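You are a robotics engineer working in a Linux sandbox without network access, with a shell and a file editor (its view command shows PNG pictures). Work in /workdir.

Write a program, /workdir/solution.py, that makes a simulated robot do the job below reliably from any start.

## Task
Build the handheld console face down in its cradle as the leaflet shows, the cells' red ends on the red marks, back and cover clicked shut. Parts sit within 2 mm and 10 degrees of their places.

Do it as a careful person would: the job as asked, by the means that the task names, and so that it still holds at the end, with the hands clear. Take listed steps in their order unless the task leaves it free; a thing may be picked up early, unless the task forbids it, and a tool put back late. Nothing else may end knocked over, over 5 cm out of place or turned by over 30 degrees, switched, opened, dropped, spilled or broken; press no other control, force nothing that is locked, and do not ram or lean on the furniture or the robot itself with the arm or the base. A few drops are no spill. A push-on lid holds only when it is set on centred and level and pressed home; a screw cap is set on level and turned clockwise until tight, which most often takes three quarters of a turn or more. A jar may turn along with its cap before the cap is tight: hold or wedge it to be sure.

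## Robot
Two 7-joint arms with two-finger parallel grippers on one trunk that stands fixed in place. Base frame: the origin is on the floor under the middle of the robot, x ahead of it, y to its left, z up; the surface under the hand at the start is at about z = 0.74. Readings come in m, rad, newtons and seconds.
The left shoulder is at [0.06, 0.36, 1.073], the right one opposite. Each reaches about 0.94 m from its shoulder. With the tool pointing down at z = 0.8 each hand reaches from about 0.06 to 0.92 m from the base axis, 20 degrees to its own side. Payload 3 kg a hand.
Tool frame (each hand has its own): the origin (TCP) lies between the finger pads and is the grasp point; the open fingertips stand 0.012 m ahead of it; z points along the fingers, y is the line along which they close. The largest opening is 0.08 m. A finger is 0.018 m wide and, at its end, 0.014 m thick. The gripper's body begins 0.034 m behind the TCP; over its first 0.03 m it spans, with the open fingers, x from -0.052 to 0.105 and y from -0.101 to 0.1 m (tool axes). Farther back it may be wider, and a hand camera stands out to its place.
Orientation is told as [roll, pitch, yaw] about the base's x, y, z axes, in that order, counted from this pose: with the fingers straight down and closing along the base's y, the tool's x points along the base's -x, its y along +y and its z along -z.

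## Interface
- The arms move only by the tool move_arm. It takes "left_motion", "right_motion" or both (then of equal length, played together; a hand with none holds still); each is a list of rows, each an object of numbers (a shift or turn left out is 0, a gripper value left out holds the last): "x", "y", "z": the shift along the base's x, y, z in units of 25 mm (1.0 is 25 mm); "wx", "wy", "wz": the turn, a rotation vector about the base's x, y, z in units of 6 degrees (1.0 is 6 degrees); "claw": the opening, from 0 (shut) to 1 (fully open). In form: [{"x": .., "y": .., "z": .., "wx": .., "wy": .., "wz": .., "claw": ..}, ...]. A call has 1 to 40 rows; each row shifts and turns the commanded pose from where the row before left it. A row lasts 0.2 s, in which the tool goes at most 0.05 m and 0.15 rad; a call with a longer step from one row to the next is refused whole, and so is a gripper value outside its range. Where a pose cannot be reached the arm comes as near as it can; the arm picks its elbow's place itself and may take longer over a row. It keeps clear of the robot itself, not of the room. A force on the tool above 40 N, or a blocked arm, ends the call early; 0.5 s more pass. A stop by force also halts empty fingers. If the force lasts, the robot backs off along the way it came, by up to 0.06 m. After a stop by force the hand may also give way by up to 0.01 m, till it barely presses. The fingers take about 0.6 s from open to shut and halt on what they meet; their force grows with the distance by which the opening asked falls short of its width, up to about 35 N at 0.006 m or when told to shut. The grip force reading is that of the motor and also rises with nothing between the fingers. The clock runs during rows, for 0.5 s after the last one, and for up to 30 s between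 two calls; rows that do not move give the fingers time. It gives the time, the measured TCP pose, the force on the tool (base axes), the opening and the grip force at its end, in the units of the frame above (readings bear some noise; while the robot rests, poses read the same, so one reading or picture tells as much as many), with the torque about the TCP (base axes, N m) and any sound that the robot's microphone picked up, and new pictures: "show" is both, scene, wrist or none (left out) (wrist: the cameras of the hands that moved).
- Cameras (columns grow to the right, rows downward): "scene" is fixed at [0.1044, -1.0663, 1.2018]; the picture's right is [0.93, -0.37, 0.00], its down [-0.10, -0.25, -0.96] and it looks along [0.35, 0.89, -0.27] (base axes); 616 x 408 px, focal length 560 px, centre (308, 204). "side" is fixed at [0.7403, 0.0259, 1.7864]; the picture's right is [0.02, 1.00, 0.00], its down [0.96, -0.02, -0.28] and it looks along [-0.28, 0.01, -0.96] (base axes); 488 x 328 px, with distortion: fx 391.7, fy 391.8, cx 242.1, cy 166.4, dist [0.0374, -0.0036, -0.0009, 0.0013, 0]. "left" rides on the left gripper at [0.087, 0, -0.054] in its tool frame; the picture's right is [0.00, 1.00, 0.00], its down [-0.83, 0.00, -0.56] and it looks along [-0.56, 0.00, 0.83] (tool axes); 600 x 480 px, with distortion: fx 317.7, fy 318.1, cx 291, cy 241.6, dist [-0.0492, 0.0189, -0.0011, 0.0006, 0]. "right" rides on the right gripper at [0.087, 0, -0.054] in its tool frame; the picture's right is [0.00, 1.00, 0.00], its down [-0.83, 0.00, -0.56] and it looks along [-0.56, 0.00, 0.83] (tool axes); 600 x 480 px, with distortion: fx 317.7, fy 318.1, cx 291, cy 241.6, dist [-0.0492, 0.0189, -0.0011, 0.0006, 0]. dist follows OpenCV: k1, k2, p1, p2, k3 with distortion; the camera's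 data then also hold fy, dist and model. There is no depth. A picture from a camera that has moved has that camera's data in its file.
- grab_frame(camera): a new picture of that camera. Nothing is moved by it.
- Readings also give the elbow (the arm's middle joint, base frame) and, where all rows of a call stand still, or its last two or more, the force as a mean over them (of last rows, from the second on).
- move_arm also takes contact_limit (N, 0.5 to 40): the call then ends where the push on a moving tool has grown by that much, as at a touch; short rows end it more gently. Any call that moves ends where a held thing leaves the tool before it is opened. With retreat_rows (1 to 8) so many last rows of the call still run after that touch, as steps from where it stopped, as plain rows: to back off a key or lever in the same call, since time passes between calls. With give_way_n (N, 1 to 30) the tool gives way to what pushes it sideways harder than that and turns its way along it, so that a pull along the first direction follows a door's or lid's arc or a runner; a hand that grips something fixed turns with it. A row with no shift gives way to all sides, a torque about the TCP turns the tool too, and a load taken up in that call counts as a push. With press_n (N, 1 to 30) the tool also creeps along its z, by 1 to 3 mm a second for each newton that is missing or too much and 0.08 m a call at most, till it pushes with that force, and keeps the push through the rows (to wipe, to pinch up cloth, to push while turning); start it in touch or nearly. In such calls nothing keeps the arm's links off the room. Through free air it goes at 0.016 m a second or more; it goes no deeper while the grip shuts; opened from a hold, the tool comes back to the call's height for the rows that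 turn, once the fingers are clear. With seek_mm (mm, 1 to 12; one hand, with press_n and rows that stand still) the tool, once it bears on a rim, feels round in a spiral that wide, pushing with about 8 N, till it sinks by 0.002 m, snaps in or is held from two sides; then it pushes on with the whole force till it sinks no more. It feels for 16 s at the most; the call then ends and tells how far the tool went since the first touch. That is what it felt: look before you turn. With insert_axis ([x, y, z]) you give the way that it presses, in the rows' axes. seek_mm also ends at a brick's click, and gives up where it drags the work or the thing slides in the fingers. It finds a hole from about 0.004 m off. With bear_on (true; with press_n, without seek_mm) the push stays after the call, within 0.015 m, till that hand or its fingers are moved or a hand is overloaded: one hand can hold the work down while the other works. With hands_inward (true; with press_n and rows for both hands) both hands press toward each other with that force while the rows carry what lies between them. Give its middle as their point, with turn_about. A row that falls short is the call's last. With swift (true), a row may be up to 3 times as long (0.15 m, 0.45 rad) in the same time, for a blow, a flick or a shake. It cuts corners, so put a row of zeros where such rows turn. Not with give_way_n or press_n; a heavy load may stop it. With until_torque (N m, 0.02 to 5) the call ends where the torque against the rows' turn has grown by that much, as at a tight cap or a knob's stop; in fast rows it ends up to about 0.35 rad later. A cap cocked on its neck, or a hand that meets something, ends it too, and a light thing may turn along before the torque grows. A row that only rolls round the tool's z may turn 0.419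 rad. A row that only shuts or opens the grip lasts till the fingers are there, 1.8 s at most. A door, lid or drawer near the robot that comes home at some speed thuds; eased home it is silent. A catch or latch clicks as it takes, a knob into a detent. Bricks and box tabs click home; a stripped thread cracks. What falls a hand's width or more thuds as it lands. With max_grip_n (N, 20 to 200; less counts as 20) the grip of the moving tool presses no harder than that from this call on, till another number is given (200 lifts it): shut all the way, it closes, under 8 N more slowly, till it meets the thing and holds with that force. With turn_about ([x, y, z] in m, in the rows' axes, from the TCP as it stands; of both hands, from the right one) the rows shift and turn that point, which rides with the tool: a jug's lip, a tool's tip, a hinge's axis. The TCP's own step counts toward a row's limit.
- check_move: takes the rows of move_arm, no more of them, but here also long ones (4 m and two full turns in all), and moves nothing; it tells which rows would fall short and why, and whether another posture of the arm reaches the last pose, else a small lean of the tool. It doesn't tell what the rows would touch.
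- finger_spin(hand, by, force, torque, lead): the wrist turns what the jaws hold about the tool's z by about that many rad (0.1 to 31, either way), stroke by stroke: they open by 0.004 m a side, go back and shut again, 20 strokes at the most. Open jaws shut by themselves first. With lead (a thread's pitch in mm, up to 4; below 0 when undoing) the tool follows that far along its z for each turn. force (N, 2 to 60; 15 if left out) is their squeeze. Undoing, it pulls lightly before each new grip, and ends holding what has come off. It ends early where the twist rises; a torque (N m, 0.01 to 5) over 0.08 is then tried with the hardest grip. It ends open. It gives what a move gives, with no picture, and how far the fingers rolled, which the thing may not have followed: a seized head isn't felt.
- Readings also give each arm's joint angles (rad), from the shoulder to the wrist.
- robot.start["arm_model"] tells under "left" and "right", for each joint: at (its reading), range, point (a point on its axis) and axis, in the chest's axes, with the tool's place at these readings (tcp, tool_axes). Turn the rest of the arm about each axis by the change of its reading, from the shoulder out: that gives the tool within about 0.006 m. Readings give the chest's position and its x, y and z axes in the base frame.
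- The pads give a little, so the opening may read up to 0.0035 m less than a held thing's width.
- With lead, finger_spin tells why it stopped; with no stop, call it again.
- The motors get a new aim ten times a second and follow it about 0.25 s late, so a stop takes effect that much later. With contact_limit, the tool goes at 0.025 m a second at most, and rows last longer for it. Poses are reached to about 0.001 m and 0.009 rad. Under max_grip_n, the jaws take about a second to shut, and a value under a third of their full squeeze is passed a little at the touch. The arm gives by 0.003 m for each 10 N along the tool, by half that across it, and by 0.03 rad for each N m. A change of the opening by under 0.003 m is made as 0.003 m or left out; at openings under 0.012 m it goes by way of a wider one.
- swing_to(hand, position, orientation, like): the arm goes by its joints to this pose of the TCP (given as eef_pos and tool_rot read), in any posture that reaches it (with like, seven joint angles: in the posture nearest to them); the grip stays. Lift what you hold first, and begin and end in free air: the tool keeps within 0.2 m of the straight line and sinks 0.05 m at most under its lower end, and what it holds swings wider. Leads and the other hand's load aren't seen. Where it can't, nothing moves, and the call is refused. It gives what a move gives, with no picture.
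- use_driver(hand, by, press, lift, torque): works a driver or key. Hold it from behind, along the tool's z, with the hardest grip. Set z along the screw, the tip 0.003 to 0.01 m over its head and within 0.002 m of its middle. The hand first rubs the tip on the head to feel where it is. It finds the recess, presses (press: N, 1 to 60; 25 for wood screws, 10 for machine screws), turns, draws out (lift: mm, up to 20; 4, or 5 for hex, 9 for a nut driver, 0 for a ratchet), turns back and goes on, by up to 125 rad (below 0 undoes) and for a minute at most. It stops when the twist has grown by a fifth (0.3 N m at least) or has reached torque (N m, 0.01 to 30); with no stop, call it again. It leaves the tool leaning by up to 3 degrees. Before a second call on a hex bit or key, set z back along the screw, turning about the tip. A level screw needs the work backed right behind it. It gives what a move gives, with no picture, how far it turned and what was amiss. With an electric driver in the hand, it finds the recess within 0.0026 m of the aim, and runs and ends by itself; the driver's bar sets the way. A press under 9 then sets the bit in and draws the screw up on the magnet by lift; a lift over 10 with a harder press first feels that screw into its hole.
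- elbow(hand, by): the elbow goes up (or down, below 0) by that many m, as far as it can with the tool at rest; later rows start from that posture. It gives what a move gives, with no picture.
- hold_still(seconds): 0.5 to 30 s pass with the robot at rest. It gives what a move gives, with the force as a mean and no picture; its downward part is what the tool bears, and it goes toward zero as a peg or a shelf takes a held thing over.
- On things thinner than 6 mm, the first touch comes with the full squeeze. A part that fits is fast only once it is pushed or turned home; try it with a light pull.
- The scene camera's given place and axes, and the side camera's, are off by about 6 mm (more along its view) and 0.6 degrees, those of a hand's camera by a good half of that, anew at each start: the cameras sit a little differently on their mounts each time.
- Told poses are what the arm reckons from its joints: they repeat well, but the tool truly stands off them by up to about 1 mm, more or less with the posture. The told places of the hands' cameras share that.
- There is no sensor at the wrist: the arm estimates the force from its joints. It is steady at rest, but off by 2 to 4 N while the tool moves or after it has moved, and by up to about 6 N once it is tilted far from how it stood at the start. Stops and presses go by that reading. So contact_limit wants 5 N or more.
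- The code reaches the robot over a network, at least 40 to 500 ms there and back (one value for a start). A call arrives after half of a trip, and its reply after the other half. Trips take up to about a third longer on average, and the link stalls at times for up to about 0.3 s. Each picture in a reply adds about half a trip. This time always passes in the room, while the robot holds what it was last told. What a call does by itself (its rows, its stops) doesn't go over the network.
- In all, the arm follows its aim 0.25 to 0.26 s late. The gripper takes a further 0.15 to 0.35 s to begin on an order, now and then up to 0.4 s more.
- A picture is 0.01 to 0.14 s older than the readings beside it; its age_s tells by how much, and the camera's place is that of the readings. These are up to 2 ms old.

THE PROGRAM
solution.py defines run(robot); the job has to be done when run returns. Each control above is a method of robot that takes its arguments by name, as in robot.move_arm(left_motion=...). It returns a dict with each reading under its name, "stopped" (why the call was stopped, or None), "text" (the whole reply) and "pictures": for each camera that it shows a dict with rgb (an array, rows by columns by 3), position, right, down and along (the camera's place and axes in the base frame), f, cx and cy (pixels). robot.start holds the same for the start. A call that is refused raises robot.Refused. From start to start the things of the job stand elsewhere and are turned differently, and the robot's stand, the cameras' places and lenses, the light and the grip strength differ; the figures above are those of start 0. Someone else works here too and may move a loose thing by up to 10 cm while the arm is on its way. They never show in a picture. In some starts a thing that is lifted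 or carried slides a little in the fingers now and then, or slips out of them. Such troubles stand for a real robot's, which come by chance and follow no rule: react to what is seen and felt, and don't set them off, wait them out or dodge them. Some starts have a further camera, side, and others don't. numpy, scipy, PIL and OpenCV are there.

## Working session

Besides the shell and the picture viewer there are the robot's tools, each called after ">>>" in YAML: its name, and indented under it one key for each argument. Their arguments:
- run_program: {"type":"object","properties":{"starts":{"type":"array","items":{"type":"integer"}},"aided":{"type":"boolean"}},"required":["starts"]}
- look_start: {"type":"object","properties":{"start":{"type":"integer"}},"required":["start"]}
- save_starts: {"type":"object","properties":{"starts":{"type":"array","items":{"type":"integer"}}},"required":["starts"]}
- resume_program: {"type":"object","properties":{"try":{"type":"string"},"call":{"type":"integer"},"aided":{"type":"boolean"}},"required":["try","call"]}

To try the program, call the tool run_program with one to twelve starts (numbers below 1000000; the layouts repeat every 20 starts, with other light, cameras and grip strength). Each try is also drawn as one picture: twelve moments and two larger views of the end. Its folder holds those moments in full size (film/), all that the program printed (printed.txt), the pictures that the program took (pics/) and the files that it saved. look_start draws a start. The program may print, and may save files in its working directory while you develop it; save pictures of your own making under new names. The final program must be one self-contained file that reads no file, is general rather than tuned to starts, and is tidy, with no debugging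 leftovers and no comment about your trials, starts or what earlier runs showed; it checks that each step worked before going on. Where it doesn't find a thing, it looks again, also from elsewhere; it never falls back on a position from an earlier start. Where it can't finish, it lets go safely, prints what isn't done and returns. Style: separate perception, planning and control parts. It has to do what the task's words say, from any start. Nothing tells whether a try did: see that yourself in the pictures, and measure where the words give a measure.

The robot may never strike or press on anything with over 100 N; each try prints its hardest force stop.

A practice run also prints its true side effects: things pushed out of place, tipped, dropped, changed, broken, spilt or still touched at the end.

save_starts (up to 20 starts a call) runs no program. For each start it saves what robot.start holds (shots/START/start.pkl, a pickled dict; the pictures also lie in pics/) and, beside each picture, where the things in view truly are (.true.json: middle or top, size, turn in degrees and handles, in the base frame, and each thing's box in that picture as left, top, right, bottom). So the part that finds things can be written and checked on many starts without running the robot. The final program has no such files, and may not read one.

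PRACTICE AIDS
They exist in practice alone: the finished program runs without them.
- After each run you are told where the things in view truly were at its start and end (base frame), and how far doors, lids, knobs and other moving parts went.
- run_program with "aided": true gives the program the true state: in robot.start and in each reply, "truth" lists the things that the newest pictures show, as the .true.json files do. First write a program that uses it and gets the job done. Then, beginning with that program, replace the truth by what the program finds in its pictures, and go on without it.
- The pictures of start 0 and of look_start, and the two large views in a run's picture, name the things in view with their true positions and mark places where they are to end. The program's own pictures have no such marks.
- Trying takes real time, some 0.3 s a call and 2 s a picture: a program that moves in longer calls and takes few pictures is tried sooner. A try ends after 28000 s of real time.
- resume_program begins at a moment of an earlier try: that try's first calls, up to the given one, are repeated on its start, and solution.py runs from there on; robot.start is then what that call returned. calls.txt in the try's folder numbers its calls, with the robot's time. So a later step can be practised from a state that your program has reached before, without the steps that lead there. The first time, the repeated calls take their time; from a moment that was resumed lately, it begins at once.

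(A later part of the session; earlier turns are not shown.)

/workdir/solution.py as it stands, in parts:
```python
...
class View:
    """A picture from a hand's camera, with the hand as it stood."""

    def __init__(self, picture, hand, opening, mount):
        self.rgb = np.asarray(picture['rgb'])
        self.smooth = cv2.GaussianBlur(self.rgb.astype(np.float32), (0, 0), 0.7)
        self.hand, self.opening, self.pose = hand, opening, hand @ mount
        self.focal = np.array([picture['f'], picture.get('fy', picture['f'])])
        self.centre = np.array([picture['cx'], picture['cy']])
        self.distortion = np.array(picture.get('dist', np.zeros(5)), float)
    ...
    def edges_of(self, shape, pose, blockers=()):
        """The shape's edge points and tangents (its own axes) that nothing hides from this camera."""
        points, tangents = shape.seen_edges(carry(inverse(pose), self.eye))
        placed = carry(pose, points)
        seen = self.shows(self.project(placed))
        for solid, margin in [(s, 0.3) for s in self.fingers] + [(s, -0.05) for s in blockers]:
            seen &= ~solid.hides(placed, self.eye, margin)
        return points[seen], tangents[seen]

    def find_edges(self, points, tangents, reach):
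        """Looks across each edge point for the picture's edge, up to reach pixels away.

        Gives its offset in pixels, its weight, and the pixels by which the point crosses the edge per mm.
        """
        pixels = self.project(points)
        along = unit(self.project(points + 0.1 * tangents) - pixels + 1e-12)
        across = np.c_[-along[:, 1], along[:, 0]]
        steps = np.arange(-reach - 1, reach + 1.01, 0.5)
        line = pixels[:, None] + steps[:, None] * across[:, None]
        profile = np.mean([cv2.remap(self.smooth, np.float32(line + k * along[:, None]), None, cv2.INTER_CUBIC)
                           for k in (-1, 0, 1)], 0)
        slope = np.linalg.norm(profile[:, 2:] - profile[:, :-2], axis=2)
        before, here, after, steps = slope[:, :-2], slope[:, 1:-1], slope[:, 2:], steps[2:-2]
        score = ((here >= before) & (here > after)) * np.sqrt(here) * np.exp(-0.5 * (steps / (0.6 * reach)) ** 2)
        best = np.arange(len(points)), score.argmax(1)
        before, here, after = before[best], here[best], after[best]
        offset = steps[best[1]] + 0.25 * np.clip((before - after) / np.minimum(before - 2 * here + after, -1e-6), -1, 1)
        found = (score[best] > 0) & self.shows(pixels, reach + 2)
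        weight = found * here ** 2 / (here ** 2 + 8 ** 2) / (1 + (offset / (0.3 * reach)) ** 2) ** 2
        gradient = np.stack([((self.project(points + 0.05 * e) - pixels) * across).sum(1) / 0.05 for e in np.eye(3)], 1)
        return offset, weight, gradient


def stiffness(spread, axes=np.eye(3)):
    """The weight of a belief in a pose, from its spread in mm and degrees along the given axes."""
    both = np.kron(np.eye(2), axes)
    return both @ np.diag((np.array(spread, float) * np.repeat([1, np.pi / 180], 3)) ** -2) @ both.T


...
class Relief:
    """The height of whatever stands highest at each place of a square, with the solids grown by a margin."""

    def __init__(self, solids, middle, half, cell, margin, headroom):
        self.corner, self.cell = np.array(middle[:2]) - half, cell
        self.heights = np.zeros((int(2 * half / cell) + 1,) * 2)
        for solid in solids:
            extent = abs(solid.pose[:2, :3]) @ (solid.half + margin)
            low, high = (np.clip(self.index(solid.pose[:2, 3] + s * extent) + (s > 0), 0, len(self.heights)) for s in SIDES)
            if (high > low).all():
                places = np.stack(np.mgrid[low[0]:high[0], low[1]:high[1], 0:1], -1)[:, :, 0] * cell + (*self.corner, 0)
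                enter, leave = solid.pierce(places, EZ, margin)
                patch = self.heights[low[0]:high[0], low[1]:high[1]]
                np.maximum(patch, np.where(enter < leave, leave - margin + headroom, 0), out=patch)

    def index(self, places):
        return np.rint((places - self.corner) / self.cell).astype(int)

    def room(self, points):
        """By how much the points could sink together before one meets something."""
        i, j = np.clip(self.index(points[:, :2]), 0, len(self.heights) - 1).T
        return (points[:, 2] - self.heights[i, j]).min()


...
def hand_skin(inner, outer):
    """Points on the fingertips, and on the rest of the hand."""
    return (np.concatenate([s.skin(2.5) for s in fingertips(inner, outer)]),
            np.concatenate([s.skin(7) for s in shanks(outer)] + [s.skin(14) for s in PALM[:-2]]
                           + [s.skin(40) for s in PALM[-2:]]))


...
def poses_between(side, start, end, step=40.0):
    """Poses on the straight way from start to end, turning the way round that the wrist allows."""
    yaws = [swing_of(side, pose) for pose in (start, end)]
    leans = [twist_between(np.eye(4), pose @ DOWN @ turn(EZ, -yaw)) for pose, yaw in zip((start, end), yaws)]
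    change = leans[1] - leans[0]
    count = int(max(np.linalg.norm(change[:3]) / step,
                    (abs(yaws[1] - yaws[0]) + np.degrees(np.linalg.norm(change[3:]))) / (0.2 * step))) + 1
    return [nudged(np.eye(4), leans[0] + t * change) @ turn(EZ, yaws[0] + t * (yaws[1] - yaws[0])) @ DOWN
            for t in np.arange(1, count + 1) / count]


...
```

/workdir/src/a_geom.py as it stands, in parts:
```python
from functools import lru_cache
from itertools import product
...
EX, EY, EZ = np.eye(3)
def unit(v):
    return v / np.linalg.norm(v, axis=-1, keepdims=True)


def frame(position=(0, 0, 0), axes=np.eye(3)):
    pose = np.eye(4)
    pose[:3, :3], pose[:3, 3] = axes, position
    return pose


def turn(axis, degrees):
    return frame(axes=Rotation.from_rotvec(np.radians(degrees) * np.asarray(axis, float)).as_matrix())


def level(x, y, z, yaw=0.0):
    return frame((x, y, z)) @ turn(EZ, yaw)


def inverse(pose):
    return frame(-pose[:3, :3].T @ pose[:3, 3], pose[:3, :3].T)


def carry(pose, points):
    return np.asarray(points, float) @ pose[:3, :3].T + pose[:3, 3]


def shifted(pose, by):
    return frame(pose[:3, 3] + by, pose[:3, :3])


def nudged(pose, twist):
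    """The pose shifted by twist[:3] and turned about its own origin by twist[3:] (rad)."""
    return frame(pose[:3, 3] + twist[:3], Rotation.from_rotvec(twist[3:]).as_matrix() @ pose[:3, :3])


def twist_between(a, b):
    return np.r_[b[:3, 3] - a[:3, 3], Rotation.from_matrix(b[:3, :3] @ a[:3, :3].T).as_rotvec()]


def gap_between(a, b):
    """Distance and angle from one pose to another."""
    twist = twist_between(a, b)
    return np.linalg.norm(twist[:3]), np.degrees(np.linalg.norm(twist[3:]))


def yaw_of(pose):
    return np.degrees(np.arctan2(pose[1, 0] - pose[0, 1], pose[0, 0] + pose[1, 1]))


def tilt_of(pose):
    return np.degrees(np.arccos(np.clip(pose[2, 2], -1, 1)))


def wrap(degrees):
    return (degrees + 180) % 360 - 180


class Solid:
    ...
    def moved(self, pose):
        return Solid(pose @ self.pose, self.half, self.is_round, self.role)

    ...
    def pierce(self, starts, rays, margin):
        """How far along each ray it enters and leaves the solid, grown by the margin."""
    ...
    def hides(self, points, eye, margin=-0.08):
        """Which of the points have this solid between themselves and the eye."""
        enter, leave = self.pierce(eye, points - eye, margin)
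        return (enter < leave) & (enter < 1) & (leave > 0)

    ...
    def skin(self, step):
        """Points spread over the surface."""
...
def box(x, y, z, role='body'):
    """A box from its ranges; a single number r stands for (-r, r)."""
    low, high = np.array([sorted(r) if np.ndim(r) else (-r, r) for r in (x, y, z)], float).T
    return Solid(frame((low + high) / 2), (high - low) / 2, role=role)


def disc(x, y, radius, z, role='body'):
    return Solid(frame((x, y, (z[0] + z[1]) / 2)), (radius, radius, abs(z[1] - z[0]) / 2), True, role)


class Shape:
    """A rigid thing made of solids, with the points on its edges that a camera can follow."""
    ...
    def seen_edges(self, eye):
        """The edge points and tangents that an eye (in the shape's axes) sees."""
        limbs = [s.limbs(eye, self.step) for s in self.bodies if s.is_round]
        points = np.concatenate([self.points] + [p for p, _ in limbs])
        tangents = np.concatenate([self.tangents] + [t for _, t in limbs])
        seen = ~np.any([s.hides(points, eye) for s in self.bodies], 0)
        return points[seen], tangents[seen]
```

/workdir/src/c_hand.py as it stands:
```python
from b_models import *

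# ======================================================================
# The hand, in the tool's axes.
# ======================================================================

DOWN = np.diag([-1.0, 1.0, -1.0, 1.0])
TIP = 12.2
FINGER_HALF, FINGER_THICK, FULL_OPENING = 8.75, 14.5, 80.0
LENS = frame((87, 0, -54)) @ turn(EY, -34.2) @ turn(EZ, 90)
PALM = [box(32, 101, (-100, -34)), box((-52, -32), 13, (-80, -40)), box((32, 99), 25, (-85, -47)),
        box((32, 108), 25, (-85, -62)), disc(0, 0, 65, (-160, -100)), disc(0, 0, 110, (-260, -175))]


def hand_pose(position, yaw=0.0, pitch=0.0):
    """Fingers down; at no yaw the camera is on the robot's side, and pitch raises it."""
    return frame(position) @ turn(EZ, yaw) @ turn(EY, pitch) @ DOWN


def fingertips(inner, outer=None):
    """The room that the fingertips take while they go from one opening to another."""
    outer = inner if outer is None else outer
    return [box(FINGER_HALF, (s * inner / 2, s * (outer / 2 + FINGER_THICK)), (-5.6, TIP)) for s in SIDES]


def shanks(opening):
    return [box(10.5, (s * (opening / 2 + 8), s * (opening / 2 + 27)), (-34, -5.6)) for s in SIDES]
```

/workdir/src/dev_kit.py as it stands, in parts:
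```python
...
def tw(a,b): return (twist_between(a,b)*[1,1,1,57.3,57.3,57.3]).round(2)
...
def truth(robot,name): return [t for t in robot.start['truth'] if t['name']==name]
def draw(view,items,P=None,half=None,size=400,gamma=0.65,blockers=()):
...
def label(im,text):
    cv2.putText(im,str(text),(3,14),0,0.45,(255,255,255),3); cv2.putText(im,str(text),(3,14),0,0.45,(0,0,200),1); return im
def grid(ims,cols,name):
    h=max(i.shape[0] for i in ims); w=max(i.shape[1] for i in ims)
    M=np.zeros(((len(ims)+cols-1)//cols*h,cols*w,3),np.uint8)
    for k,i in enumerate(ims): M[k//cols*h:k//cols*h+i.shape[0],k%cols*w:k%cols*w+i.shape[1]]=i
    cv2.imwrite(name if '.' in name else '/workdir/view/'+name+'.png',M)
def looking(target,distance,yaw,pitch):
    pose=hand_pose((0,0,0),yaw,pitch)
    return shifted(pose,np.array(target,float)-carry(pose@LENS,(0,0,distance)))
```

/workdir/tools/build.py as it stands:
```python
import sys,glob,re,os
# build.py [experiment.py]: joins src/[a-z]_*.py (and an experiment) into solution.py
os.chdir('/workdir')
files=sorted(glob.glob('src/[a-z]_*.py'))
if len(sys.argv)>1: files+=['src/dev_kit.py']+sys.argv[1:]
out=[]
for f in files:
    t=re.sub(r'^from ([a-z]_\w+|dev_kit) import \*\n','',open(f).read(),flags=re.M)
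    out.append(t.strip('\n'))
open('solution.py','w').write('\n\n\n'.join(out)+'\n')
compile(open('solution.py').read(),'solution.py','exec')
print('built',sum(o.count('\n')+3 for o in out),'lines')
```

```bash
cd /workdir; cp -r src /workdir/data/src_v0; cat > src/b_models.py <<'E'
from a_geom import *

# ======================================================================
# The kit and its bench. Each part is drawn as it lies in the finished console,
# with its origin in the middle of its underside; x points to the shoulder keys.
# Seats and fixtures are told from the middle of the front shell's underside.
# ======================================================================

SIDES = (-1, 1)
TABLE, BOARD = -20.0, -6.0
PROJECT_BOARD = box((-185, 125), 360, (TABLE, BOARD))


def fixtures():
    """The table, the board with its cradle, and the leaflet."""
    leaflet = box((0, 10), 210, (0, 330)).moved(frame((124, 0, TABLE)) @ turn(EY, 30.3))
    return ([box(1500, 1500, (TABLE - 20, TABLE)), PROJECT_BOARD, leaflet]
            + [box((40.5 * s, 51.3 * s), 14, (BOARD, 8.6)) for s in SIDES]
            + [box(14, (80.8 * s, 91.3 * s), (BOARD, 8.6)) for s in SIDES])


def front_shell_solids():
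    solids = [box(40, 80, (0, 2.5)), box((-12, 28), 29, (0, 2.5), 'print'),
              box((-40, -37.5), 80, (0, 13.5)), box((37.5, 40), 40.5, (0, 13.5)),
              box((-12, 20), (-70, -38), (0, 6)), box((-10.5, 19.5), (38, 70), (0, 6)), box((-33, -21), 17, (0, 6)),
              box((-7.9, 15.9), (-58.4, -49.6), (-1, 6), 'hole'), box((-0.4, 8.4), (-65.9, -42.1), (-1, 6), 'hole'),
              disc(-2, 46, 5.3, (-1, 6), 'hole'), disc(11, 62, 5.3, (-1, 6), 'hole'),
              disc(-24.5, 55, 11.5, (0, 6)), disc(-24.5, 55, 9.4, (2.5, 6), 'hole')]
    for s in SIDES:
        solids += [box(40, (77.5 * s, 80 * s), (0, 13.5)), box((37.5, 40), (67.5 * s, 80 * s), (0, 13.5)),
                   box((-29.9, -24.1), (3.1 * s, 12.9 * s), (-1, 6), 'hole'), disc(25.6, 70 * s, 2.55, (0, 13.5)),
                   box((-12, 28), (31.4 * s, 33.3 * s), (0, 6)), box((-16.4, -14.4), (20 * s, 30 * s), (0, 6)),
                   box((30.4, 32.5), (20 * s, 30 * s), (0, 6)), box((31.3, 33.5), (44 * s, 64 * s), (0, 8)),
                   box((34.3, 36.9), (20 * s, 34 * s), (0, 16.8)), box((-36.9, -34.3), (20 * s, 34 * s), (0, 16.8)),
                   box(8, (74.3 * s, 76.9 * s), (0, 16.8))]
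    for y in (30, -60):
        solids += [disc(-25, y, 4, (0, 13.5)), disc(-25, y, 2, (0, 20))]
    for x, y in ((-6.5, 64), (15.5, 44), (-8.5, -41.5), (16.5, -66.5)):
        solids += [disc(x, y, 2.7, (0, 8.2)), disc(x, y, 1.5, (0, 12.6))]
    return solids


def back_shell_solids():
    solids = [box(40, 80, (0, 9.5)), box((24, 36), 31, (0, 9.5), 'print'), box(1, 21.5, (0, 17))]
    for s in SIDES:
        solids += [box(18.8, (26.7 * s, 28.5 * s), (0, 23)), box((-4 * s, -14 * s), (12 * s, 23 * s), (0, 9.5), 'print')]
        solids += [box((17 * t, 18.8 * t), (10 * s, 28.5 * s), (0, 23)) for t in SIDES]
    return solids


def pad_solids(holes, domes):
    return ([box(16.5, 17, (0, 2))] + [disc(x, y, 1.9, (-1, 2), 'hole') for x, y in holes]
            + [disc(x, y, 3.3, (0, 4)) for x, y in domes] + [disc(x, y, 1.9, (0, 4), 'print') for x, y in domes])


class Hold:
    """Two opposite faces of a part that the fingers can pinch.

    The faces lie `width` apart round `middle`; `half` is their half length and half height. The angles are
    those of the closing line from the part's y. The fingertips overlap the faces by `bites` (least, most).
    """

    def __init__(self, width, middle, half, angles, bites, slides=(0,)):
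        self.width, self.middle, self.half = width, middle, half
        self.angles, self.bites, self.slides = angles, bites, slides


class Part:
    """A part of the kit. `ways` are the turns of it that fit its seat alike."""

    def __init__(self, name, colour, solids, seat, ways, holds):
        self.name, self.colour, self.seat, self.ways, self.holds = name, colour, seat, ways, holds
        self.shape = Shape(solids, 0.8 if max(s.half.max() for s in solids) < 20 else 1.5)
        self.height = self.shape.skin[:, 2].max()
        self.middle = np.array([0, 0, self.height / 2])
        self.is_round = ways is ROUND


def turns(count, axis=EZ, height=0.0):
    return [frame(height * EZ) @ turn(axis, 360 * k / count) @ frame(-height * EZ) for k in range(count)]


ROUND = turns(24)
ALL_ANGLES = np.arange(0, 180, 7.5)


def kit():
    """The parts in the leaflet's order."""
    key = [disc(0, 0, 6.5, (8, 10)), disc(0, 0, 4.85, (0, 8))]
    cross = [disc(0, 0, 14, (8, 10)), box(11.5, 4, (0, 8)), box(4, 11.5, (0, 8))]
    shoulder = [box((-4.5, -2.9), 15.5, (0, 10)), box((-2.9, 4.5), 13, (0, 10))]
    strip = [box(4.5, 16, (8.5, 10)), box(2.5, (3.5, 12.5), (0, 8.5)), box(2.5, (-12.5, -3.5), (0, 8.5))]
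    speaker = [disc(0, 0, 9, (0, 3)), disc(0, 0, 6.8, (3, 8))]
    screen = [box(22, 31, (0, 5.5)), box((7, 22), 10, (0, 5.5), 'print')]
    teal = pad_solids([(-11, 10), (11, -10)], [(6.5, 8), (-6.5, -8)])
    purple = pad_solids([(-12.5, 12.5), (12.5, -12.5)], [(8, 0), (-8, 0), (0, 8), (0, -8)])
    circuit = [box(31, 72, (0, 1.6)), box((5.4, 18.9), 27.8, (0, 8.6)),
               disc(-25, 30, 2.4, (-1, 1.6), 'hole'), disc(-25, -60, 2.4, (-1, 1.6), 'hole')]
    cell = [s.moved(frame((0, 0, 7)) @ turn(EX, -90)) for s in (disc(0, 0, 7, (-25, 24)), disc(0, 0, 2.5, (24, 25)))]

    by_flange = [Hold(13, (0, 0, 9), (0, 1), ALL_ANGLES, (2.4, 6))]
    by_sides = [Hold(9, (0, 0, 5), (13, 5), [90], (3, 6)), Hold(31, (-3.7, 0, 5), (0.8, 5), [0], (4, 8))]
    by_edges = [Hold(33, (0, 0, 1), (17, 1), [90], (2.4, 3.2), (0, -4, 4, -8, 8)),
                Hold(34, (0, 0, 1), (16.5, 1), [0], (2.4, 3.2), (0, -4, 4, -8, 8))]
    by_middle = [Hold(14, (0, 0, 7), (10, 0), [90], (2.2, 4))]
    return [
        Part('blue key', 'blue', key, level(-2, 46, -2), ROUND, by_flange),
        Part('red key', 'red', key, level(11, 62, -2), ROUND, by_flange),
        Part('cross key', 'black', cross, level(4, -54, -2), turns(4), [Hold(28, (0, 0, 9), (0, 1), ALL_ANGLES, (2.4, 6))]),
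        Part('left shoulder key', 'black', shoulder, level(38.9, 54, 2.5), turns(2, EX, 5), by_sides),
        Part('right shoulder key', 'black', shoulder, level(38.9, -54, 2.5), turns(2, EX, 5), by_sides),
        Part('start key strip', 'white', strip, level(-27, 0, -2.5), turns(2),
             [Hold(9, (0, 0, 9.25), (16, 0.75), [90], (2.4, 6)), Hold(32, (0, 0, 9.25), (4.5, 0.75), [0], (2.4, 6), (0, -5, 5))]),
        Part('loudspeaker', 'black', speaker, level(-24.5, 55, 2.5), ROUND,
             [Hold(13.6, (0, 0, 5.5), (0, 2.5), ALL_ANGLES, (2.4, 4.2)), Hold(18, (0, 0, 1.5), (0, 1.5), ALL_ANGLES, (2.4, 8))]),
        Part('screen', 'white', screen, level(8, 0, 2.5), turns(1),
             [Hold(62, (0, 0, 2.75), (22, 2.75), [0], (2.6, 4.5), (0, -4.5, 4.5)), Hold(44, (0, 0, 2.75), (31, 2.75), [90], (2.6, 4.5))]),
        Part('teal pad', 'teal', teal, level(4.5, 54, 8.2), turns(2), by_edges),
        Part('purple pad', 'purple', purple, level(4, -54, 8.2), turns(2), by_edges),
        Part('circuit board', 'green', circuit, level(0, 0, 13.5), turns(1),
             [Hold(13.5, (12.15, 0, 5.1), (27.8, 3.5), [90], (4, 6)), Hold(55.6, (12.15, 0, 5.1), (6.75, 3.5), [0], (4, 6))]),
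        Part('back shell', 'yellow', back_shell_solids(), level(0, 0, 13.5), turns(1), [Hold(57, (0, 0, 16), (18, 7), [0], (8, 11))]),
        Part('near cell', 'black', cell, level(-9, 0, 23), turns(1), by_middle),
        Part('far cell', 'black', cell, level(9, 0, 23, 180), turns(1), by_middle),
        Part('cover', 'yellow', [box(22, 32, (0, 18))], level(0, 0, 23), turns(2),
             [Hold(44, (0, 0, 9), (32, 9), [90], (9, 12)), Hold(64, (0, 0, 9), (22, 9), [0], (9, 12))])]
E
cat > src/d_vision.py <<'E'
from c_hand import *

# ======================================================================
# Perception: fitting a shape's edges to pictures.
# ======================================================================

FAINT = 0.06


def sample(image, pixels, method=cv2.INTER_LINEAR):
    """The image's values at an array of pixel places, rows by columns by 2."""
    return cv2.remap(image, np.float32(pixels), None, method)


class View:
    """A picture from a hand's camera, with the hand as it stood."""

    def __init__(self, picture, hand, opening, mount):
        self.rgb = np.asarray(picture['rgb'])
        self.smooth = cv2.GaussianBlur(self.rgb.astype(np.float32), (0, 0), 0.7)
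        self.hand, self.opening, self.pose = hand, opening, hand @ mount
        self.focal = np.array([picture['f'], picture.get('fy', picture['f'])])
        self.centre = np.array([picture['cx'], picture['cy']])
        self.distortion = np.array(picture.get('dist', np.zeros(5)), float)

    @property
    def eye(self):
        return self.pose[:3, 3]

    @property
    def fingers(self):
        return [s.moved(self.hand) for s in fingertips(self.opening) + shanks(self.opening)]

    def project(self, points):
        p = (points - self.eye) @ self.pose[:3, :3]
        flat = np.clip(p[..., :2] / np.maximum(p[..., 2:], 1.0), -2, 2)
        x, y = flat[..., 0], flat[..., 1]
        k1, k2, p1, p2, k3 = self.distortion
        r = x * x + y * y
        k = 1 + r * (k1 + r * (k2 + r * k3))
        bent = [x * k + 2 * p1 * x * y + p2 * (r + 2 * x * x), y * k + 2 * p2 * x * y + p1 * (r + 2 * y * y)]
        return np.stack(bent, -1) * self.focal + self.centre

    def rays(self, pixels):
        flat = (np.atleast_2d(pixels) - self.centre) / self.focal
        flat = cv2.undistortPoints(flat[:, None], np.eye(3), self.distortion)[:, 0]
        return unit(np.c_[flat, np.ones(len(flat))] @ self.pose[:3, :3].T)

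    def on_level(self, pixels, z):
        rays = self.rays(pixels)
        return self.eye + rays * ((z - self.eye[2]) / np.minimum(rays[:, 2:], -0.05))

    def shows(self, pixels, margin=3):
        return ((pixels > margin) & (pixels < np.array(self.rgb.shape[1::-1]) - 1 - margin)).all(-1)

    def edges_of(self, shape, pose, blockers=()):
        """The shape's edge points and tangents (its own axes) that nothing hides from this camera."""
        points, tangents = shape.seen_edges(carry(inverse(pose), self.eye))
        placed = carry(pose, points)
        seen = self.shows(self.project(placed))
        for solid, margin in [(s, 0.3) for s in self.fingers] + [(s, -0.05) for s in blockers]:
            seen &= ~solid.hides(placed, self.eye, margin)
        return points[seen], tangents[seen]

    @cached_property
    def ridges(self):
        """The picture's edges as ridges of one height and width, each with its direction as a doubled angle."""
        image = cv2.GaussianBlur(self.smooth, (0, 0), 0.5)
        scale = 1 / (image.mean(2, keepdims=True) + 25)
        gy, gx = (np.gradient(image, axis=k) * scale for k in (0, 1))
        doubled = np.stack([(gx * gx - gy * gy).sum(2), (2 * gx * gy).sum(2)], -1)
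        power, angle = np.linalg.norm(doubled, axis=2), np.arctan2(doubled[..., 1], doubled[..., 0]) / 2
        across, places = np.stack([np.cos(angle), np.sin(angle)], -1), np.indices(power.shape)[::-1].transpose(1, 2, 0)
        crest = (power >= sample(power, places + across)) & (power > sample(power, places - across))
        return 2.2 * cv2.GaussianBlur(doubled * (crest / (power + FAINT ** 2))[..., None].astype(np.float32), (0, 0), 0.9)

    def support(self, points, tangents):
        """How well an edge in the picture bears out each edge point (poses by points), from about 0 to 1."""
        pixels = self.project(points)
        x, y = np.moveaxis(unit(self.project(points + 0.1 * tangents) - pixels + 1e-12), -1, 0)
        return (sample(self.ridges, pixels) * np.stack([y * y - x * x, -2 * x * y], -1)).sum(-1)

    def find_edges(self, points, tangents, reach):
        """Looks across each edge point for the picture's edge, up to reach pixels away.

        Gives its offset in pixels, its weight, and the pixels by which the point crosses the edge per mm.
        """
        pixels = self.project(points)
        along = unit(self.project(points + 0.1 * tangents) - pixels + 1e-12)
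        across = np.c_[-along[:, 1], along[:, 0]]
        steps = np.arange(-reach - 1, reach + 1.01, 0.5)
        line = pixels[:, None] + steps[:, None] * across[:, None]
        profile = np.mean([sample(self.smooth, line + k * along[:, None], cv2.INTER_CUBIC) for k in (-1, 0, 1)], 0)
        slope = np.linalg.norm(profile[:, 2:] - profile[:, :-2], axis=2) / (profile.mean((1, 2))[:, None] + 25)
        before, here, after, steps = slope[:, :-2], slope[:, 1:-1], slope[:, 2:], steps[2:-2]
        score = ((here >= before) & (here > after)) * np.sqrt(abs(here)) * np.exp(-0.5 * (steps / (0.6 * reach)) ** 2)
        best = np.arange(len(points)), score.argmax(1)
        before, here, after = before[best], here[best], after[best]
        offset = steps[best[1]] + 0.25 * np.clip((before - after) / np.minimum(before - 2 * here + after, -1e-6), -1, 1)
        found = (score[best] > 0) & self.shows(pixels, reach + 2)
        weight = found * here ** 2 / (here ** 2 + FAINT ** 2) / (1 + (offset / (0.3 * reach)) ** 2) ** 2
        gradient = np.stack([((self.project(points + 0.05 * e) - pixels) * across).sum(1) / 0.05 for e in np.eye(3)], 1)
        return offset, weight, gradient


def stiffness(spread, axes=np.eye(3)):
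    """The weight of a belief in a pose, from its spread in mm and degrees along the given axes."""
    both = np.kron(np.eye(2), axes)
    return both @ np.diag((np.array(spread, float) * np.repeat([1, np.pi / 180], 3)) ** -2) @ both.T


def supports(views, shape, poses, blockers=()):
    """How well the pictures' edges bear out each of some poses that lie close together."""
    poses = np.array(poses)
    found = [np.zeros((len(poses), 1))]
    for view in views:
        points, tangents = view.edges_of(shape, poses[len(poses) // 2], blockers)
        if len(points):
            axes = poses[:, :3, :3].transpose(0, 2, 1)
            found.append(view.support(points @ axes + poses[:, None, :3, 3], tangents @ axes))
    return np.concatenate(found, 1).mean(1)


def scan(views, shape, pose, directions, reach, step, blockers=()):
    """The best of the poses that are shifted from this one along the directions, and its support."""
    run = np.arange(-int(reach / step), int(reach / step) + 1) * step
    poses = [shifted(pose, np.dot(amounts, directions)) for amounts in product(run, repeat=len(directions))]
    scores = supports(views, shape, poses, blockers)
    return poses[scores.argmax()], scores.max()


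def fit(views, shape, pose, belief, reaches=(4, 3, 2, 2), blockers=(), believed=None):
    """The pose near the given one at which the shape's edges lie on the pictures', and its support."""
    believed = pose if believed is None else believed
    for turn_number, reach in enumerate(reaches):
        if turn_number % 2 == 0:
            edges = [(view, *view.edges_of(shape, pose, blockers)) for view in views]
        normal, pull = belief.copy(), belief @ twist_between(pose, believed)
        for view, points, tangents in edges:
            if len(points):
                points = carry(pose, points)
                offset, weight, gradient = view.find_edges(points, tangents @ pose[:3, :3].T, reach)
                rows = np.c_[gradient, np.cross(points - pose[:3, 3], gradient)]
                normal += rows.T @ (rows * weight[:, None])
                pull += rows.T @ (weight * offset)
        pose = nudged(pose, np.linalg.solve(normal, pull))
    return pose, supports(views, shape, [pose], blockers)[0]


def calibrate(views, shape, pose, mount, reaches, height_spread=30.0):
    """Fits the level shape's pose and the camera's mount together; each view may be off a little by itself."""
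    slop = np.zeros((len(views), 6))
    for reach in reaches:
        normal = np.zeros((12 + slop.size,) * 2)
        pull = np.zeros(len(normal))
        normal[:6, :6] = stiffness((30, 30, height_spread, 0.002, 0.002, 30))
        normal[6:12, 6:12] = stiffness((5, 5, 5, 1, 1, 1))
        normal[12:, 12:] = np.kron(np.eye(len(views)), stiffness((0.15, 0.15, 0.15, 0.02, 0.02, 0.02)))
        pull[12:] = -normal[12:, 12:] @ slop.ravel()
        for i, view in enumerate(views):
            view.pose = nudged(view.hand @ mount, slop[i])
            points, tangents = view.edges_of(shape, pose)
            points = carry(pose, points)
            offset, weight, gradient = view.find_edges(points, tangents @ pose[:3, :3].T, reach)
            by_camera = -np.c_[gradient, np.cross(points - view.eye, gradient)]
            rows = np.zeros((len(points), len(normal)))
            rows[:, :6] = np.c_[gradient, np.cross(points - pose[:3, 3], gradient)]
            rows[:, 6:12] = by_camera @ np.kron(np.eye(2), view.hand[:3, :3])
            rows[:, 12 + 6 * i:18 + 6 * i] = by_camera
            normal += 0.3 * rows.T @ (rows * weight[:, None])
            pull += 0.3 * rows.T @ (weight * offset)
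        change = np.linalg.solve(normal, pull)
        pose, mount, slop = nudged(pose, change[:6]), nudged(mount, change[6:12]), slop + change[12:].reshape(-1, 6)
    for view in views:
        view.pose = view.hand @ mount
    return pose, mount
E
sed -i 's/^from functools import lru_cache/from functools import cached_property, lru_cache/' src/a_geom.py
cat > src/e_find.py <<'E'
from d_vision import *
E
cat > src/f_plan.py <<'E'
from e_find import *

# ======================================================================
# Planning: reach, room, routes, viewpoints and grasps.
# ======================================================================

SHOULDER = dict(left=np.array([60.0, 360, 1073]), right=np.array([60.0, -360, 1073]))
MIDDLE_SWING = dict(left=-45.0, right=45.0)


def bearing(side, hand):
    """The yaw at which the wrist would be in the middle of its range."""
    x, y, _ = hand[:3, 3] - SHOULDER[side]
    return np.degrees(np.arctan2(y, x)) + MIDDLE_SWING[side]


def swing(side, hand):
    """How far the wrist is turned from the middle of its range."""
    return wrap(yaw_of(hand @ DOWN) - bearing(side, hand))


def slack(side, hand):
    """The length of arm that is left over with the hand at this pose."""
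    wrist = carry(hand, (0, 0, -207)) - SHOULDER[side]
    along = wrist @ hand[:3, 2]
    return 708 - np.hypot(np.linalg.norm(wrist - along * hand[:3, 2]) - 88, along)


def in_reach(side, hand):
    return slack(side, hand) > 0 and abs(swing(side, hand)) < 150


def poses_between(side, start, end, step=40.0):
    """Poses on the straight way from start to end, turning the way round that the wrist allows."""
    yaws = [bearing(side, pose) + swing(side, pose) for pose in (start, end)]
    leans = [twist_between(np.eye(4), pose @ DOWN @ turn(EZ, -yaw)) for pose, yaw in zip((start, end), yaws)]
    change = leans[1] - leans[0]
    count = int(max(np.linalg.norm(change[:3]) / step,
                    (abs(yaws[1] - yaws[0]) + np.degrees(np.linalg.norm(change[3:]))) / (0.2 * step))) + 1
    return [nudged(np.eye(4), leans[0] + t * change) @ turn(EZ, yaws[0] + t * (yaws[1] - yaws[0])) @ DOWN
            for t in np.arange(1, count + 1) / count]


class Relief:
    """The height of whatever stands highest at each place of a square, with the solids grown by a margin."""

    def __init__(self, solids, middle, half, cell, margin, headroom):
        self.corner, self.cell = np.array(middle[:2]) - half, cell
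        self.heights = np.zeros((int(2 * half / cell) + 1,) * 2)
        for solid in solids:
            extent = abs(solid.pose[:2, :3]) @ (solid.half + margin)
            low, high = (np.clip(self.index(solid.pose[:2, 3] + s * extent) + (s > 0), 0, len(self.heights)) for s in SIDES)
            if (high > low).all():
                places = np.stack(np.mgrid[low[0]:high[0], low[1]:high[1], 0:1], -1)[:, :, 0] * cell + (*self.corner, 0)
                enter, leave = solid.pierce(places, EZ, margin)
                patch = self.heights[low[0]:high[0], low[1]:high[1]]
                np.maximum(patch, np.where(enter < leave, leave - margin + headroom, 0), out=patch)

    def index(self, places):
        return np.rint((places - self.corner) / self.cell).astype(int)

    def room(self, points):
        """By how much the points could sink together before one meets something."""
        i, j = np.clip(self.index(points[:, :2]), 0, len(self.heights) - 1).T
        return (points[:, 2] - self.heights[i, j]).min()


@lru_cache(maxsize=None)
def hand_skin(inner, outer):
    """Points on the fingertips, and on the rest of the hand."""
    return (np.concatenate([s.skin(2) for s in fingertips(inner, outer)]),
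            np.concatenate([s.skin(7) for s in shanks(outer)] + [s.skin(14) for s in PALM[:-2]]
                           + [s.skin(40) for s in PALM[-2:]]))


class Site:
    """The things on the bench, coarse all over and fine round one place, for trying the hand in."""

    def __init__(self, solids, middle=(0, 0)):
        self.solids, self.middle = solids, middle
        self.coarse = Relief(solids, (600, 0), 750, 3, 8, 2.5)

    @cached_property
    def fine(self):
        return Relief(self.solids, self.middle, 100, 0.5, 1.0, 0.6)

    def room(self, hand, inner, outer):
        """By how much the hand could sink while its fingers go from one opening to the other."""
        tips, rest = hand_skin(inner, outer)
        return min(self.fine.room(carry(hand, tips)), self.coarse.room(carry(hand, rest)))

    def headroom(self, hand, opening=FULL_OPENING, load=np.empty((0, 3))):
        """By how much the travelling hand, with the points of its load, clears everything."""
        tips, rest = hand_skin(opening, opening)
        return self.coarse.room(carry(hand, np.concatenate([tips[::5], rest, load])))

    def route(self, side, start, end, opening=FULL_OPENING, load=np.empty((0, 3))):
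        """Poses that lead from start to end: up as little as need be, across, and down."""
        detours = [[], [hand_pose((min(start[0, 3], end[0, 3]) - 120, (start[1, 3] + end[1, 3]) / 2, 0))]]
        low, high = sorted((start[2, 3], end[2, 3]))
        for rise, detour in sorted(product(range(0, 300, 10), detours), key=lambda o: o[0] + 60 * len(o[1])):
            heights = [max(pose[2, 3], low + rise) for pose in (start, end)]
            heights[1:1] = [max(heights)] * len(detour)
            stops = [shifted(pose, (z - pose[2, 3]) * EZ) for pose, z in zip([start, *detour, end], heights)]
            way = (pose for a, b in zip(stops, stops[1:]) for pose in [a] + poses_between(side, a, b, 20))
            if all(self.headroom(pose, opening, load) > 6 for pose in way):
                break
        return stops + [end]

    def in_sight(self, target, eye):
        return not any(s.hides(target, eye) for s in self.solids if s.distance(target) > 1)


def looking(target, distance, yaw, pitch):
    """The hand's pose that has the target in the middle of its camera's picture."""
    hand = hand_pose((0, 0, 0), yaw, pitch)
    return shifted(hand, target - carry(hand @ LENS, (0, 0, distance)))


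def viewpoints(side, site, hand, target, distance, count, spread=0.0):
    """Hand poses that show the target: first from above, then from sides as unlike as little turning allows."""
    options = [looking(target, distance, yaw, pitch) for yaw in range(0, 360, 20) for pitch in (34, 22, 8, -8)]
    options = [pose for pose in options if in_reach(side, pose) and site.headroom(pose) > 5
               and site.in_sight(target, carry(pose, LENS[:3, 3]))]
    chosen = []

    def axis(pose):
        return (pose @ LENS)[:3, 2]

    def worth(pose):
        effort = abs(swing(side, pose) - swing(side, (chosen or [hand])[-1]))
        if not chosen:
            return -np.degrees(np.arccos(min(1.0, -axis(pose)[2]))) - 0.08 * effort
        unlike = [np.degrees(np.arccos(min(1.0, axis(pose) @ axis(c)))) + spread * gap_between(pose, c)[1] for c in chosen]
        return min(unlike) - 0.12 * effort

    while len(chosen) < min(count, len(options)):
        chosen.append(max(options, key=worth))
    return chosen
E
cat > src/g_control.py <<'E'
from f_plan import *

# ======================================================================
# Control.
# ======================================================================


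class Setback(Exception):
    """A step did not go as planned."""


def rows_through(start, poses):
    twists = (twist_between(a, b) for a, b in zip([start] + poses, poses))
    return [dict(zip(('x', 'y', 'z', 'wx', 'wy', 'wz'), np.r_[t[:3] / 25, np.degrees(t[3:]) / 6].tolist())) for t in twists]


class Arm:
    """One arm with its gripper and camera. `aim` is where its last order should bring the hand."""

    def __init__(self, robot, side):
        self.robot, self.side = robot, side
        self.read(robot.start)
        self.aim = self.pose
        self.mount = LENS
        self.random = np.random.default_rng(0)

    def read(self, reply):
        self.reply = reply
        axes = Rotation.from_euler('xyz', reply[self.side + '_tool_rot']).as_matrix()
        self.pose = frame(1000 * np.array(reply[self.side + '_eef_pos']), axes) @ DOWN
        self.opening = 1000 * reply[self.side + '_gripper_width']
        self.force = np.array(reply[self.side + '_force'])

    def view(self):
        """The picture that came with the last move."""
        picture = self.reply['pictures'][self.side]
        axes = Rotation.from_matrix(np.array([picture['right'], picture['down'], picture['along']]).T).as_matrix()
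        return View(picture, frame(self.pose[:3, 3], axes @ LENS[:3, :3].T), self.opening, self.mount)

    def play(self, rows, look=False, **options):
        """Runs the rows, and tells whether they ran to their end."""
        for first in range(0, len(rows), 40):
            show = 'wrist' if look and first + 40 >= len(rows) else 'none'
            self.read(self.robot.move_arm(**{self.side + '_motion': rows[first:first + 40]}, show=show, **options))
            if self.reply['stopped']:
                self.aim = self.pose
                return False
        return True

    def path(self, targets, step):
        poses = [self.aim]
        for target in targets:
            if max(gap_between(poses[-1], target)) > 0.01:
                poses += poses_between(self.side, poses[-1], target, step)
        return poses[1:]

    def can_follow(self, targets):
        """Whether the arm could go through the targets without falling short."""
        step = 60
        while len(self.path(targets, step)) > 40:
            step *= 1.3
        rows = rows_through(self.aim, self.path(targets, step))
        return 'fall short' not in self.robot.check_move(**{self.side + '_motion': rows})['text']

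    def move(self, *targets, step=40.0, opening=None, rest=1, look=False, gain=0.5, **options):
        """Goes through the targets in straight lines, at step mm a row; tells whether it arrived."""
        rows = rows_through(self.aim, self.path(targets, step)) + [{} for _ in range(rest)] or [{}]
        if opening is not None:
            rows[0]['claw'] = min(1.0, opening / FULL_OPENING)
        self.aim = targets[-1]
        if not self.play(rows, look, **options):
            return False
        distance, angle = gap_between(self.aim, self.pose)
        arrived = distance < 4 and angle < 2
        self.aim = nudged(self.aim, (gain if arrived else 1.0) * twist_between(self.aim, self.pose))
        return arrived

    def settle(self, target, miss):
        """Lands on the target again and again, each time a little differently, till miss(pose) is under 1."""
        for count in range(14):
            if miss(self.pose) < 1 + max(0, count - 6) / 8:
                break
            dither = np.r_[0, 0, 0, np.radians(self.random.uniform(-0.25, 0.25, 2)), 0]
            self.move(shifted(target, 2 * EZ), nudged(target, dither), gain=max(0.3, 1 / (count + 2)))
        return count

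    def grip(self, opening, look=False, **options):
        self.play([{'claw': min(1.0, opening / FULL_OPENING)}, {}, {}], look, **options)
E
python3 - <<'E'
import re
t=open('/workdir/src/dev_kit.py').read()
t=t[:t.index('def looking')]
t+='''def pack(v): return dict(rgb=v.rgb,hand=v.hand,opening=v.opening,f=v.focal[0],fy=v.focal[1],cx=v.centre[0],cy=v.centre[1],dist=v.distortion)
def unpack(d,mount=LENS): return View(d,d['hand'],d['opening'],mount)
'''
open('/workdir/src/dev_kit.py','w').write(t)
E
cat > exp/d1.py <<'E'
def run(robot):
    arms={s:Arm(robot,s) for s in('left','right')}
    c=truth(robot,'circuit board')[0]['centre']; S=level(c[0]*1000+45,c[1]*1000-230,760)
    things={(t['name'],tuple(t['centre'])):t for t in robot.start['truth'] if 'centre' in t}
    site=Site([s.moved(S) for s in fixtures()]+[box(40,80,(0,17)).moved(S)]+[box(30,30,(740,790)).moved(level(1000*t['centre'][0],1000*t['centre'][1],0)) for t in things.values() if t['name']in('cell cover','back shell') and 0])
    D=dict(S=S,over=[],cal={},survey=[],close=[]); short=0
    def go(arm,pose):
        if not arm.move(*site.route(arm.side,arm.aim,pose),look=True,opening=80): print('short',arm.side,(pose[:3,3]-S[:3,3]).round(),round(swing(arm.side,pose)),round(tilt_of(pose@DOWN)),tw(pose,arm.pose),arm.reply['stopped'])
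        if arm.side not in arm.reply['pictures']: arm.move(arm.aim,look=True)
        for t in arm.reply['truth']:
            if 'centre' in t: things[(t['name'],tuple(t['centre']))]=t
        return dict(pack(arm.view()),side=arm.side,truth=arm.reply['truth'])
    def park(arm): arm.move(*site.route(arm.side,arm.aim,hand_pose((400,SHOULDER[arm.side][1]*1.4,1000))))
    park(arms['left']); rng=np.random.default_rng(1)
    for side,s in(('right',-1),('left',1)):
        arm=arms[side]
        if side=='right': D['over'].append(go(arm,looking(np.array([620.,0,760]),400,0,12)))
        D['cal'][side]=[go(arm,p) for p in viewpoints(side,site,arm.aim,carry(S,(0,0,5)),175,6,0.4)]
        for x,y in((-130,100),(60,100),(60,300),(-130,300)):
            for p in viewpoints(side,site,arm.aim,carry(S,(x,s*y,-6)),290,1): D['survey'].append(go(arm,p))
        done=[]
        for t in sorted(things.values(),key=lambda t:-s*t['centre'][1]):
            P=1000*np.array(t['centre']); q=P-S[:3,3]
            if (q[1]>100)!=(s>0) and 'penlight' not in t['name'] or abs(q[1])>470 or t['name'] in('front shell','handheld project board','patch lead','phono plug') or ('penlight' in t['name'] and s<0): continue
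            if any(np.linalg.norm(P-d)<8 for d in done): continue
            done.append(P); r=500*np.linalg.norm(t['size'])
            if t['name'] in('circuit board','rubber pad','screen module','penlight cell') and rng.random()<0.75+0*q[0] and (int(S[0,3])//50+int(S[1,3]+100)//50)%3: continue
            V=[go(arm,p) for p in viewpoints(side,site,arm.aim,P+rng.normal(0,2,3),110+r,3)]
            D['close'].append(dict(thing=t,views=V))
        if side=='right': park(arm)
    D['things']=list(things.values())
    print(arm.robot.check_move(left_motion=[{'z':1}])['text'],'t',arm.reply['t'],len(D['close']))
    pickle.dump(D,open('data.pkl','wb'))
E
python3 tools/build.py exp/d1.py
```

```text
built 818 lines
```

>>> run_program:
  starts: [6,18]
  aided: true

```text
start 6: the program ran to its end; ended at 166 s after 60 calls; force stops 0; side effects: none; picture: runs/011_start6/film.png
truly, at the start (base frame, m): cross key middle [0.405, -0.055, 0.759], turned 115.0 degrees; round key middle [0.475, 0.189, 0.759], turned -98.0 degrees; round key middle [0.45, 0.114, 0.759], turned -173.0 degrees; start key strip middle [0.51, 0.026, 0.759], turned 131.0 degrees; shoulder key middle [0.477, -0.186, 0.759], turned -123.0 degrees; shoulder key middle [0.476, -0.289, 0.745], turned -178.0 degrees; rubber pad middle [0.572, -0.089, 0.764], turned -90.0 degrees; rubber pad middle [0.572, -0.189, 0.764], turned -90.0 degrees; screen module middle [0.657, -0.099, 0.764], turned -90.0 degrees; loudspeaker middle [0.736, -0.239, 0.748], turned -104.0 degrees; circuit board middle [0.542, 0.321, 0.767], turned -90.0 degrees; back shell middle [0.647, 0.321, 0.765], turned -90.0 degrees; penlight cell middle [0.446, 0.266, 0.766], turned -90.0 degrees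; penlight cell middle [0.446, 0.176, 0.766], turned -90.0 degrees; cell cover middle [0.485, 0.45, 0.763], turned -138.0 degrees; front shell middle [0.587, 0.091, 0.77], turned -90.0 degrees
truly, at the end (base frame, m): cross key middle [0.405, -0.055, 0.759], turned 115.0 degrees; round key middle [0.475, 0.189, 0.759], turned -98.0 degrees; round key middle [0.45, 0.114, 0.759], turned -173.0 degrees; start key strip middle [0.51, 0.026, 0.759], turned 131.0 degrees; shoulder key middle [0.477, -0.186, 0.759], turned -123.0 degrees; shoulder key middle [0.476, -0.289, 0.745], turned -178.0 degrees; rubber pad middle [0.572, -0.089, 0.764], turned -90.0 degrees; rubber pad middle [0.572, -0.189, 0.764], turned -90.0 degrees; screen module middle [0.657, -0.099, 0.764], turned -90.0 degrees; loudspeaker middle [0.736, -0.239, 0.748], turned -104.0 degrees; circuit board middle [0.542, 0.321, 0.767], turned -90.0 degrees; back shell middle [0.647, 0.321, 0.765], turned -90.0 degrees; penlight cell middle [0.446, 0.266, 0.766], turned -90.0 degrees; penlight cell middle [0.447, 0.177, 0.766], turned -90.0 degrees; cell cover middle [0.485, 0.45, 0.763], turned -138.0 degrees; handheld project board middle [0.557, 0.091, 0.754], turned -90.0 degrees
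every row is in reach t 165.5 13

start 18: the program ran to its end; ended at 190 s after 69 calls; force stops 0; side effects: none; picture: runs/011_start18/film.png
truly, at the start (base frame, m): cross key middle [0.445, -0.191, 0.752], turned -2.0 degrees; round key middle [0.565, -0.127, 0.759], turned -167.0 degrees; round key middle [0.466, -0.264, 0.759], turned 93.0 degrees; start key strip middle [0.526, -0.222, 0.759], turned 149.0 degrees; shoulder key middle [0.438, -0.079, 0.748], turned 173.0 degrees; shoulder key middle [0.534, -0.259, 0.759], turned -33.0 degrees; rubber pad middle [0.622, -0.089, 0.764], turned -90.0 degrees; rubber pad middle [0.622, -0.189, 0.764], turned -90.0 degrees; screen module middle [0.707, -0.099, 0.764], turned -90.0 degrees; loudspeaker middle [0.65, -0.286, 0.748], turned 171.0 degrees; circuit board middle [0.592, 0.321, 0.767], turned -90.0 degrees; back shell middle [0.736, 0.409, 0.765], turned 58.0 degrees; penlight cell middle [0.496, 0.266, 0.766], turned -90.0 degrees; penlight cell middle [0.496, 0.176, 0.766], turned -90.0 degrees; cell cover middle [0.443, 0.448, 0.756], turned -126.0 degrees; front shell middle [0.637, 0.091, 0.77], turned -90.0 degrees
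truly, at the end (base frame, m): cross key middle [0.445, -0.191, 0.752], turned -2.0 degrees; round key middle [0.565, -0.127, 0.759], turned -167.0 degrees; round key middle [0.466, -0.264, 0.759], turned 93.0 degrees; start key strip middle [0.526, -0.222, 0.759], turned 149.0 degrees; shoulder key middle [0.438, -0.079, 0.748], turned 173.0 degrees; shoulder key middle [0.534, -0.259, 0.759], turned -33.0 degrees; rubber pad middle [0.622, -0.089, 0.764], turned -90.0 degrees; rubber pad middle [0.622, -0.189, 0.764], turned -90.0 degrees; screen module middle [0.707, -0.099, 0.764], turned -90.0 degrees; loudspeaker middle [0.65, -0.286, 0.748], turned 171.0 degrees; circuit board middle [0.592, 0.321, 0.767], turned -90.0 degrees; back shell middle [0.736, 0.409, 0.765], turned 58.0 degrees; penlight cell middle [0.496, 0.266, 0.766], turned -90.0 degrees; penlight cell middle [0.496, 0.176, 0.766], turned -90.0 degrees; cell cover middle [0.443, 0.448, 0.756], turned -126.0 degrees; handheld project board middle [0.607, 0.091, 0.754], turned -90.0 degrees
every row is in reach t 189.7 16
```

```bash
cd /workdir; ls -la runs/01[1-2]*; df -h . | tail -1
```

```text
runs/011_start18:
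total 57256
drwxr-xr-x  4 agent agent     4096 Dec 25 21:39 .
drwxr-xr-x 13 agent agent     4096 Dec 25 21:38 ..
-rw-r--r--  1 agent agent     1334 Jan  1  1970 calls.txt
-rw-r--r--  1 agent agent 57203915 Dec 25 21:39 data.pkl
drwxr-xr-x  2 agent agent     4096 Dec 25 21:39 film
-rw-r--r--  1 agent agent  1354355 Jan  1  1970 film.png
drwxr-xr-x  2 agent agent     4096 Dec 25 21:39 pics
-rw-r--r--  1 agent agent       33 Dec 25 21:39 printed.txt
-rw-r--r--  1 agent agent    41585 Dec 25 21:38 solution.py

runs/011_start6:
total 49676
drwxr-xr-x  4 agent agent     4096 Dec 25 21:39 .
drwxr-xr-x 13 agent agent     4096 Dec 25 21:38 ..
-rw-r--r--  1 agent agent     1153 Jan  1  1970 calls.txt
-rw-r--r--  1 agent agent 49403762 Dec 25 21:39 data.pkl
drwxr-xr-x  2 agent agent     4096 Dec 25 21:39 film
-rw-r--r--  1 agent agent  1388604 Jan  1  1970 film.png
drwxr-xr-x  2 agent agent     4096 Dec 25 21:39 pics
-rw-r--r--  1 agent agent       33 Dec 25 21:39 printed.txt
-rw-r--r--  1 agent agent    41585 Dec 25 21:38 solution.py
/dev/vda        252G  1.9G   80G   3% /
```

```bash
cd /workdir; cat > tools/lib.py <<'E'
import sys,glob,pickle,time
sys.path.insert(0,'/workdir/src')
from dev_kit import *
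def load(s): return pickle.load(open(sorted(glob.glob(f'/workdir/runs/*_start{s}/data.pkl'))[-1],'rb'))
E
cat > tools/v1.py <<'E'
from lib import *
D=load(18)
ims=[draw(unpack(d),[],size=450,gamma=1) for d in D['over']+D['survey']+D['cal']['left'][:3]]
grid(ims,4,'a')
ims=[]
for s in(6,18):
  for c in load(s)['close']:
    t=c['thing']
    if t['size'][0]<0.04 and 'pad' not in t['name']: ims+=[label(draw(unpack(d),[],1000*np.array(t['centre']),24,200,gamma=0.8),t['name']+' T%d'%t['tilt']) for d in c['views']]
grid(ims,9,'b')
E
python3 tools/v1.py
```

```text
(no output)
```

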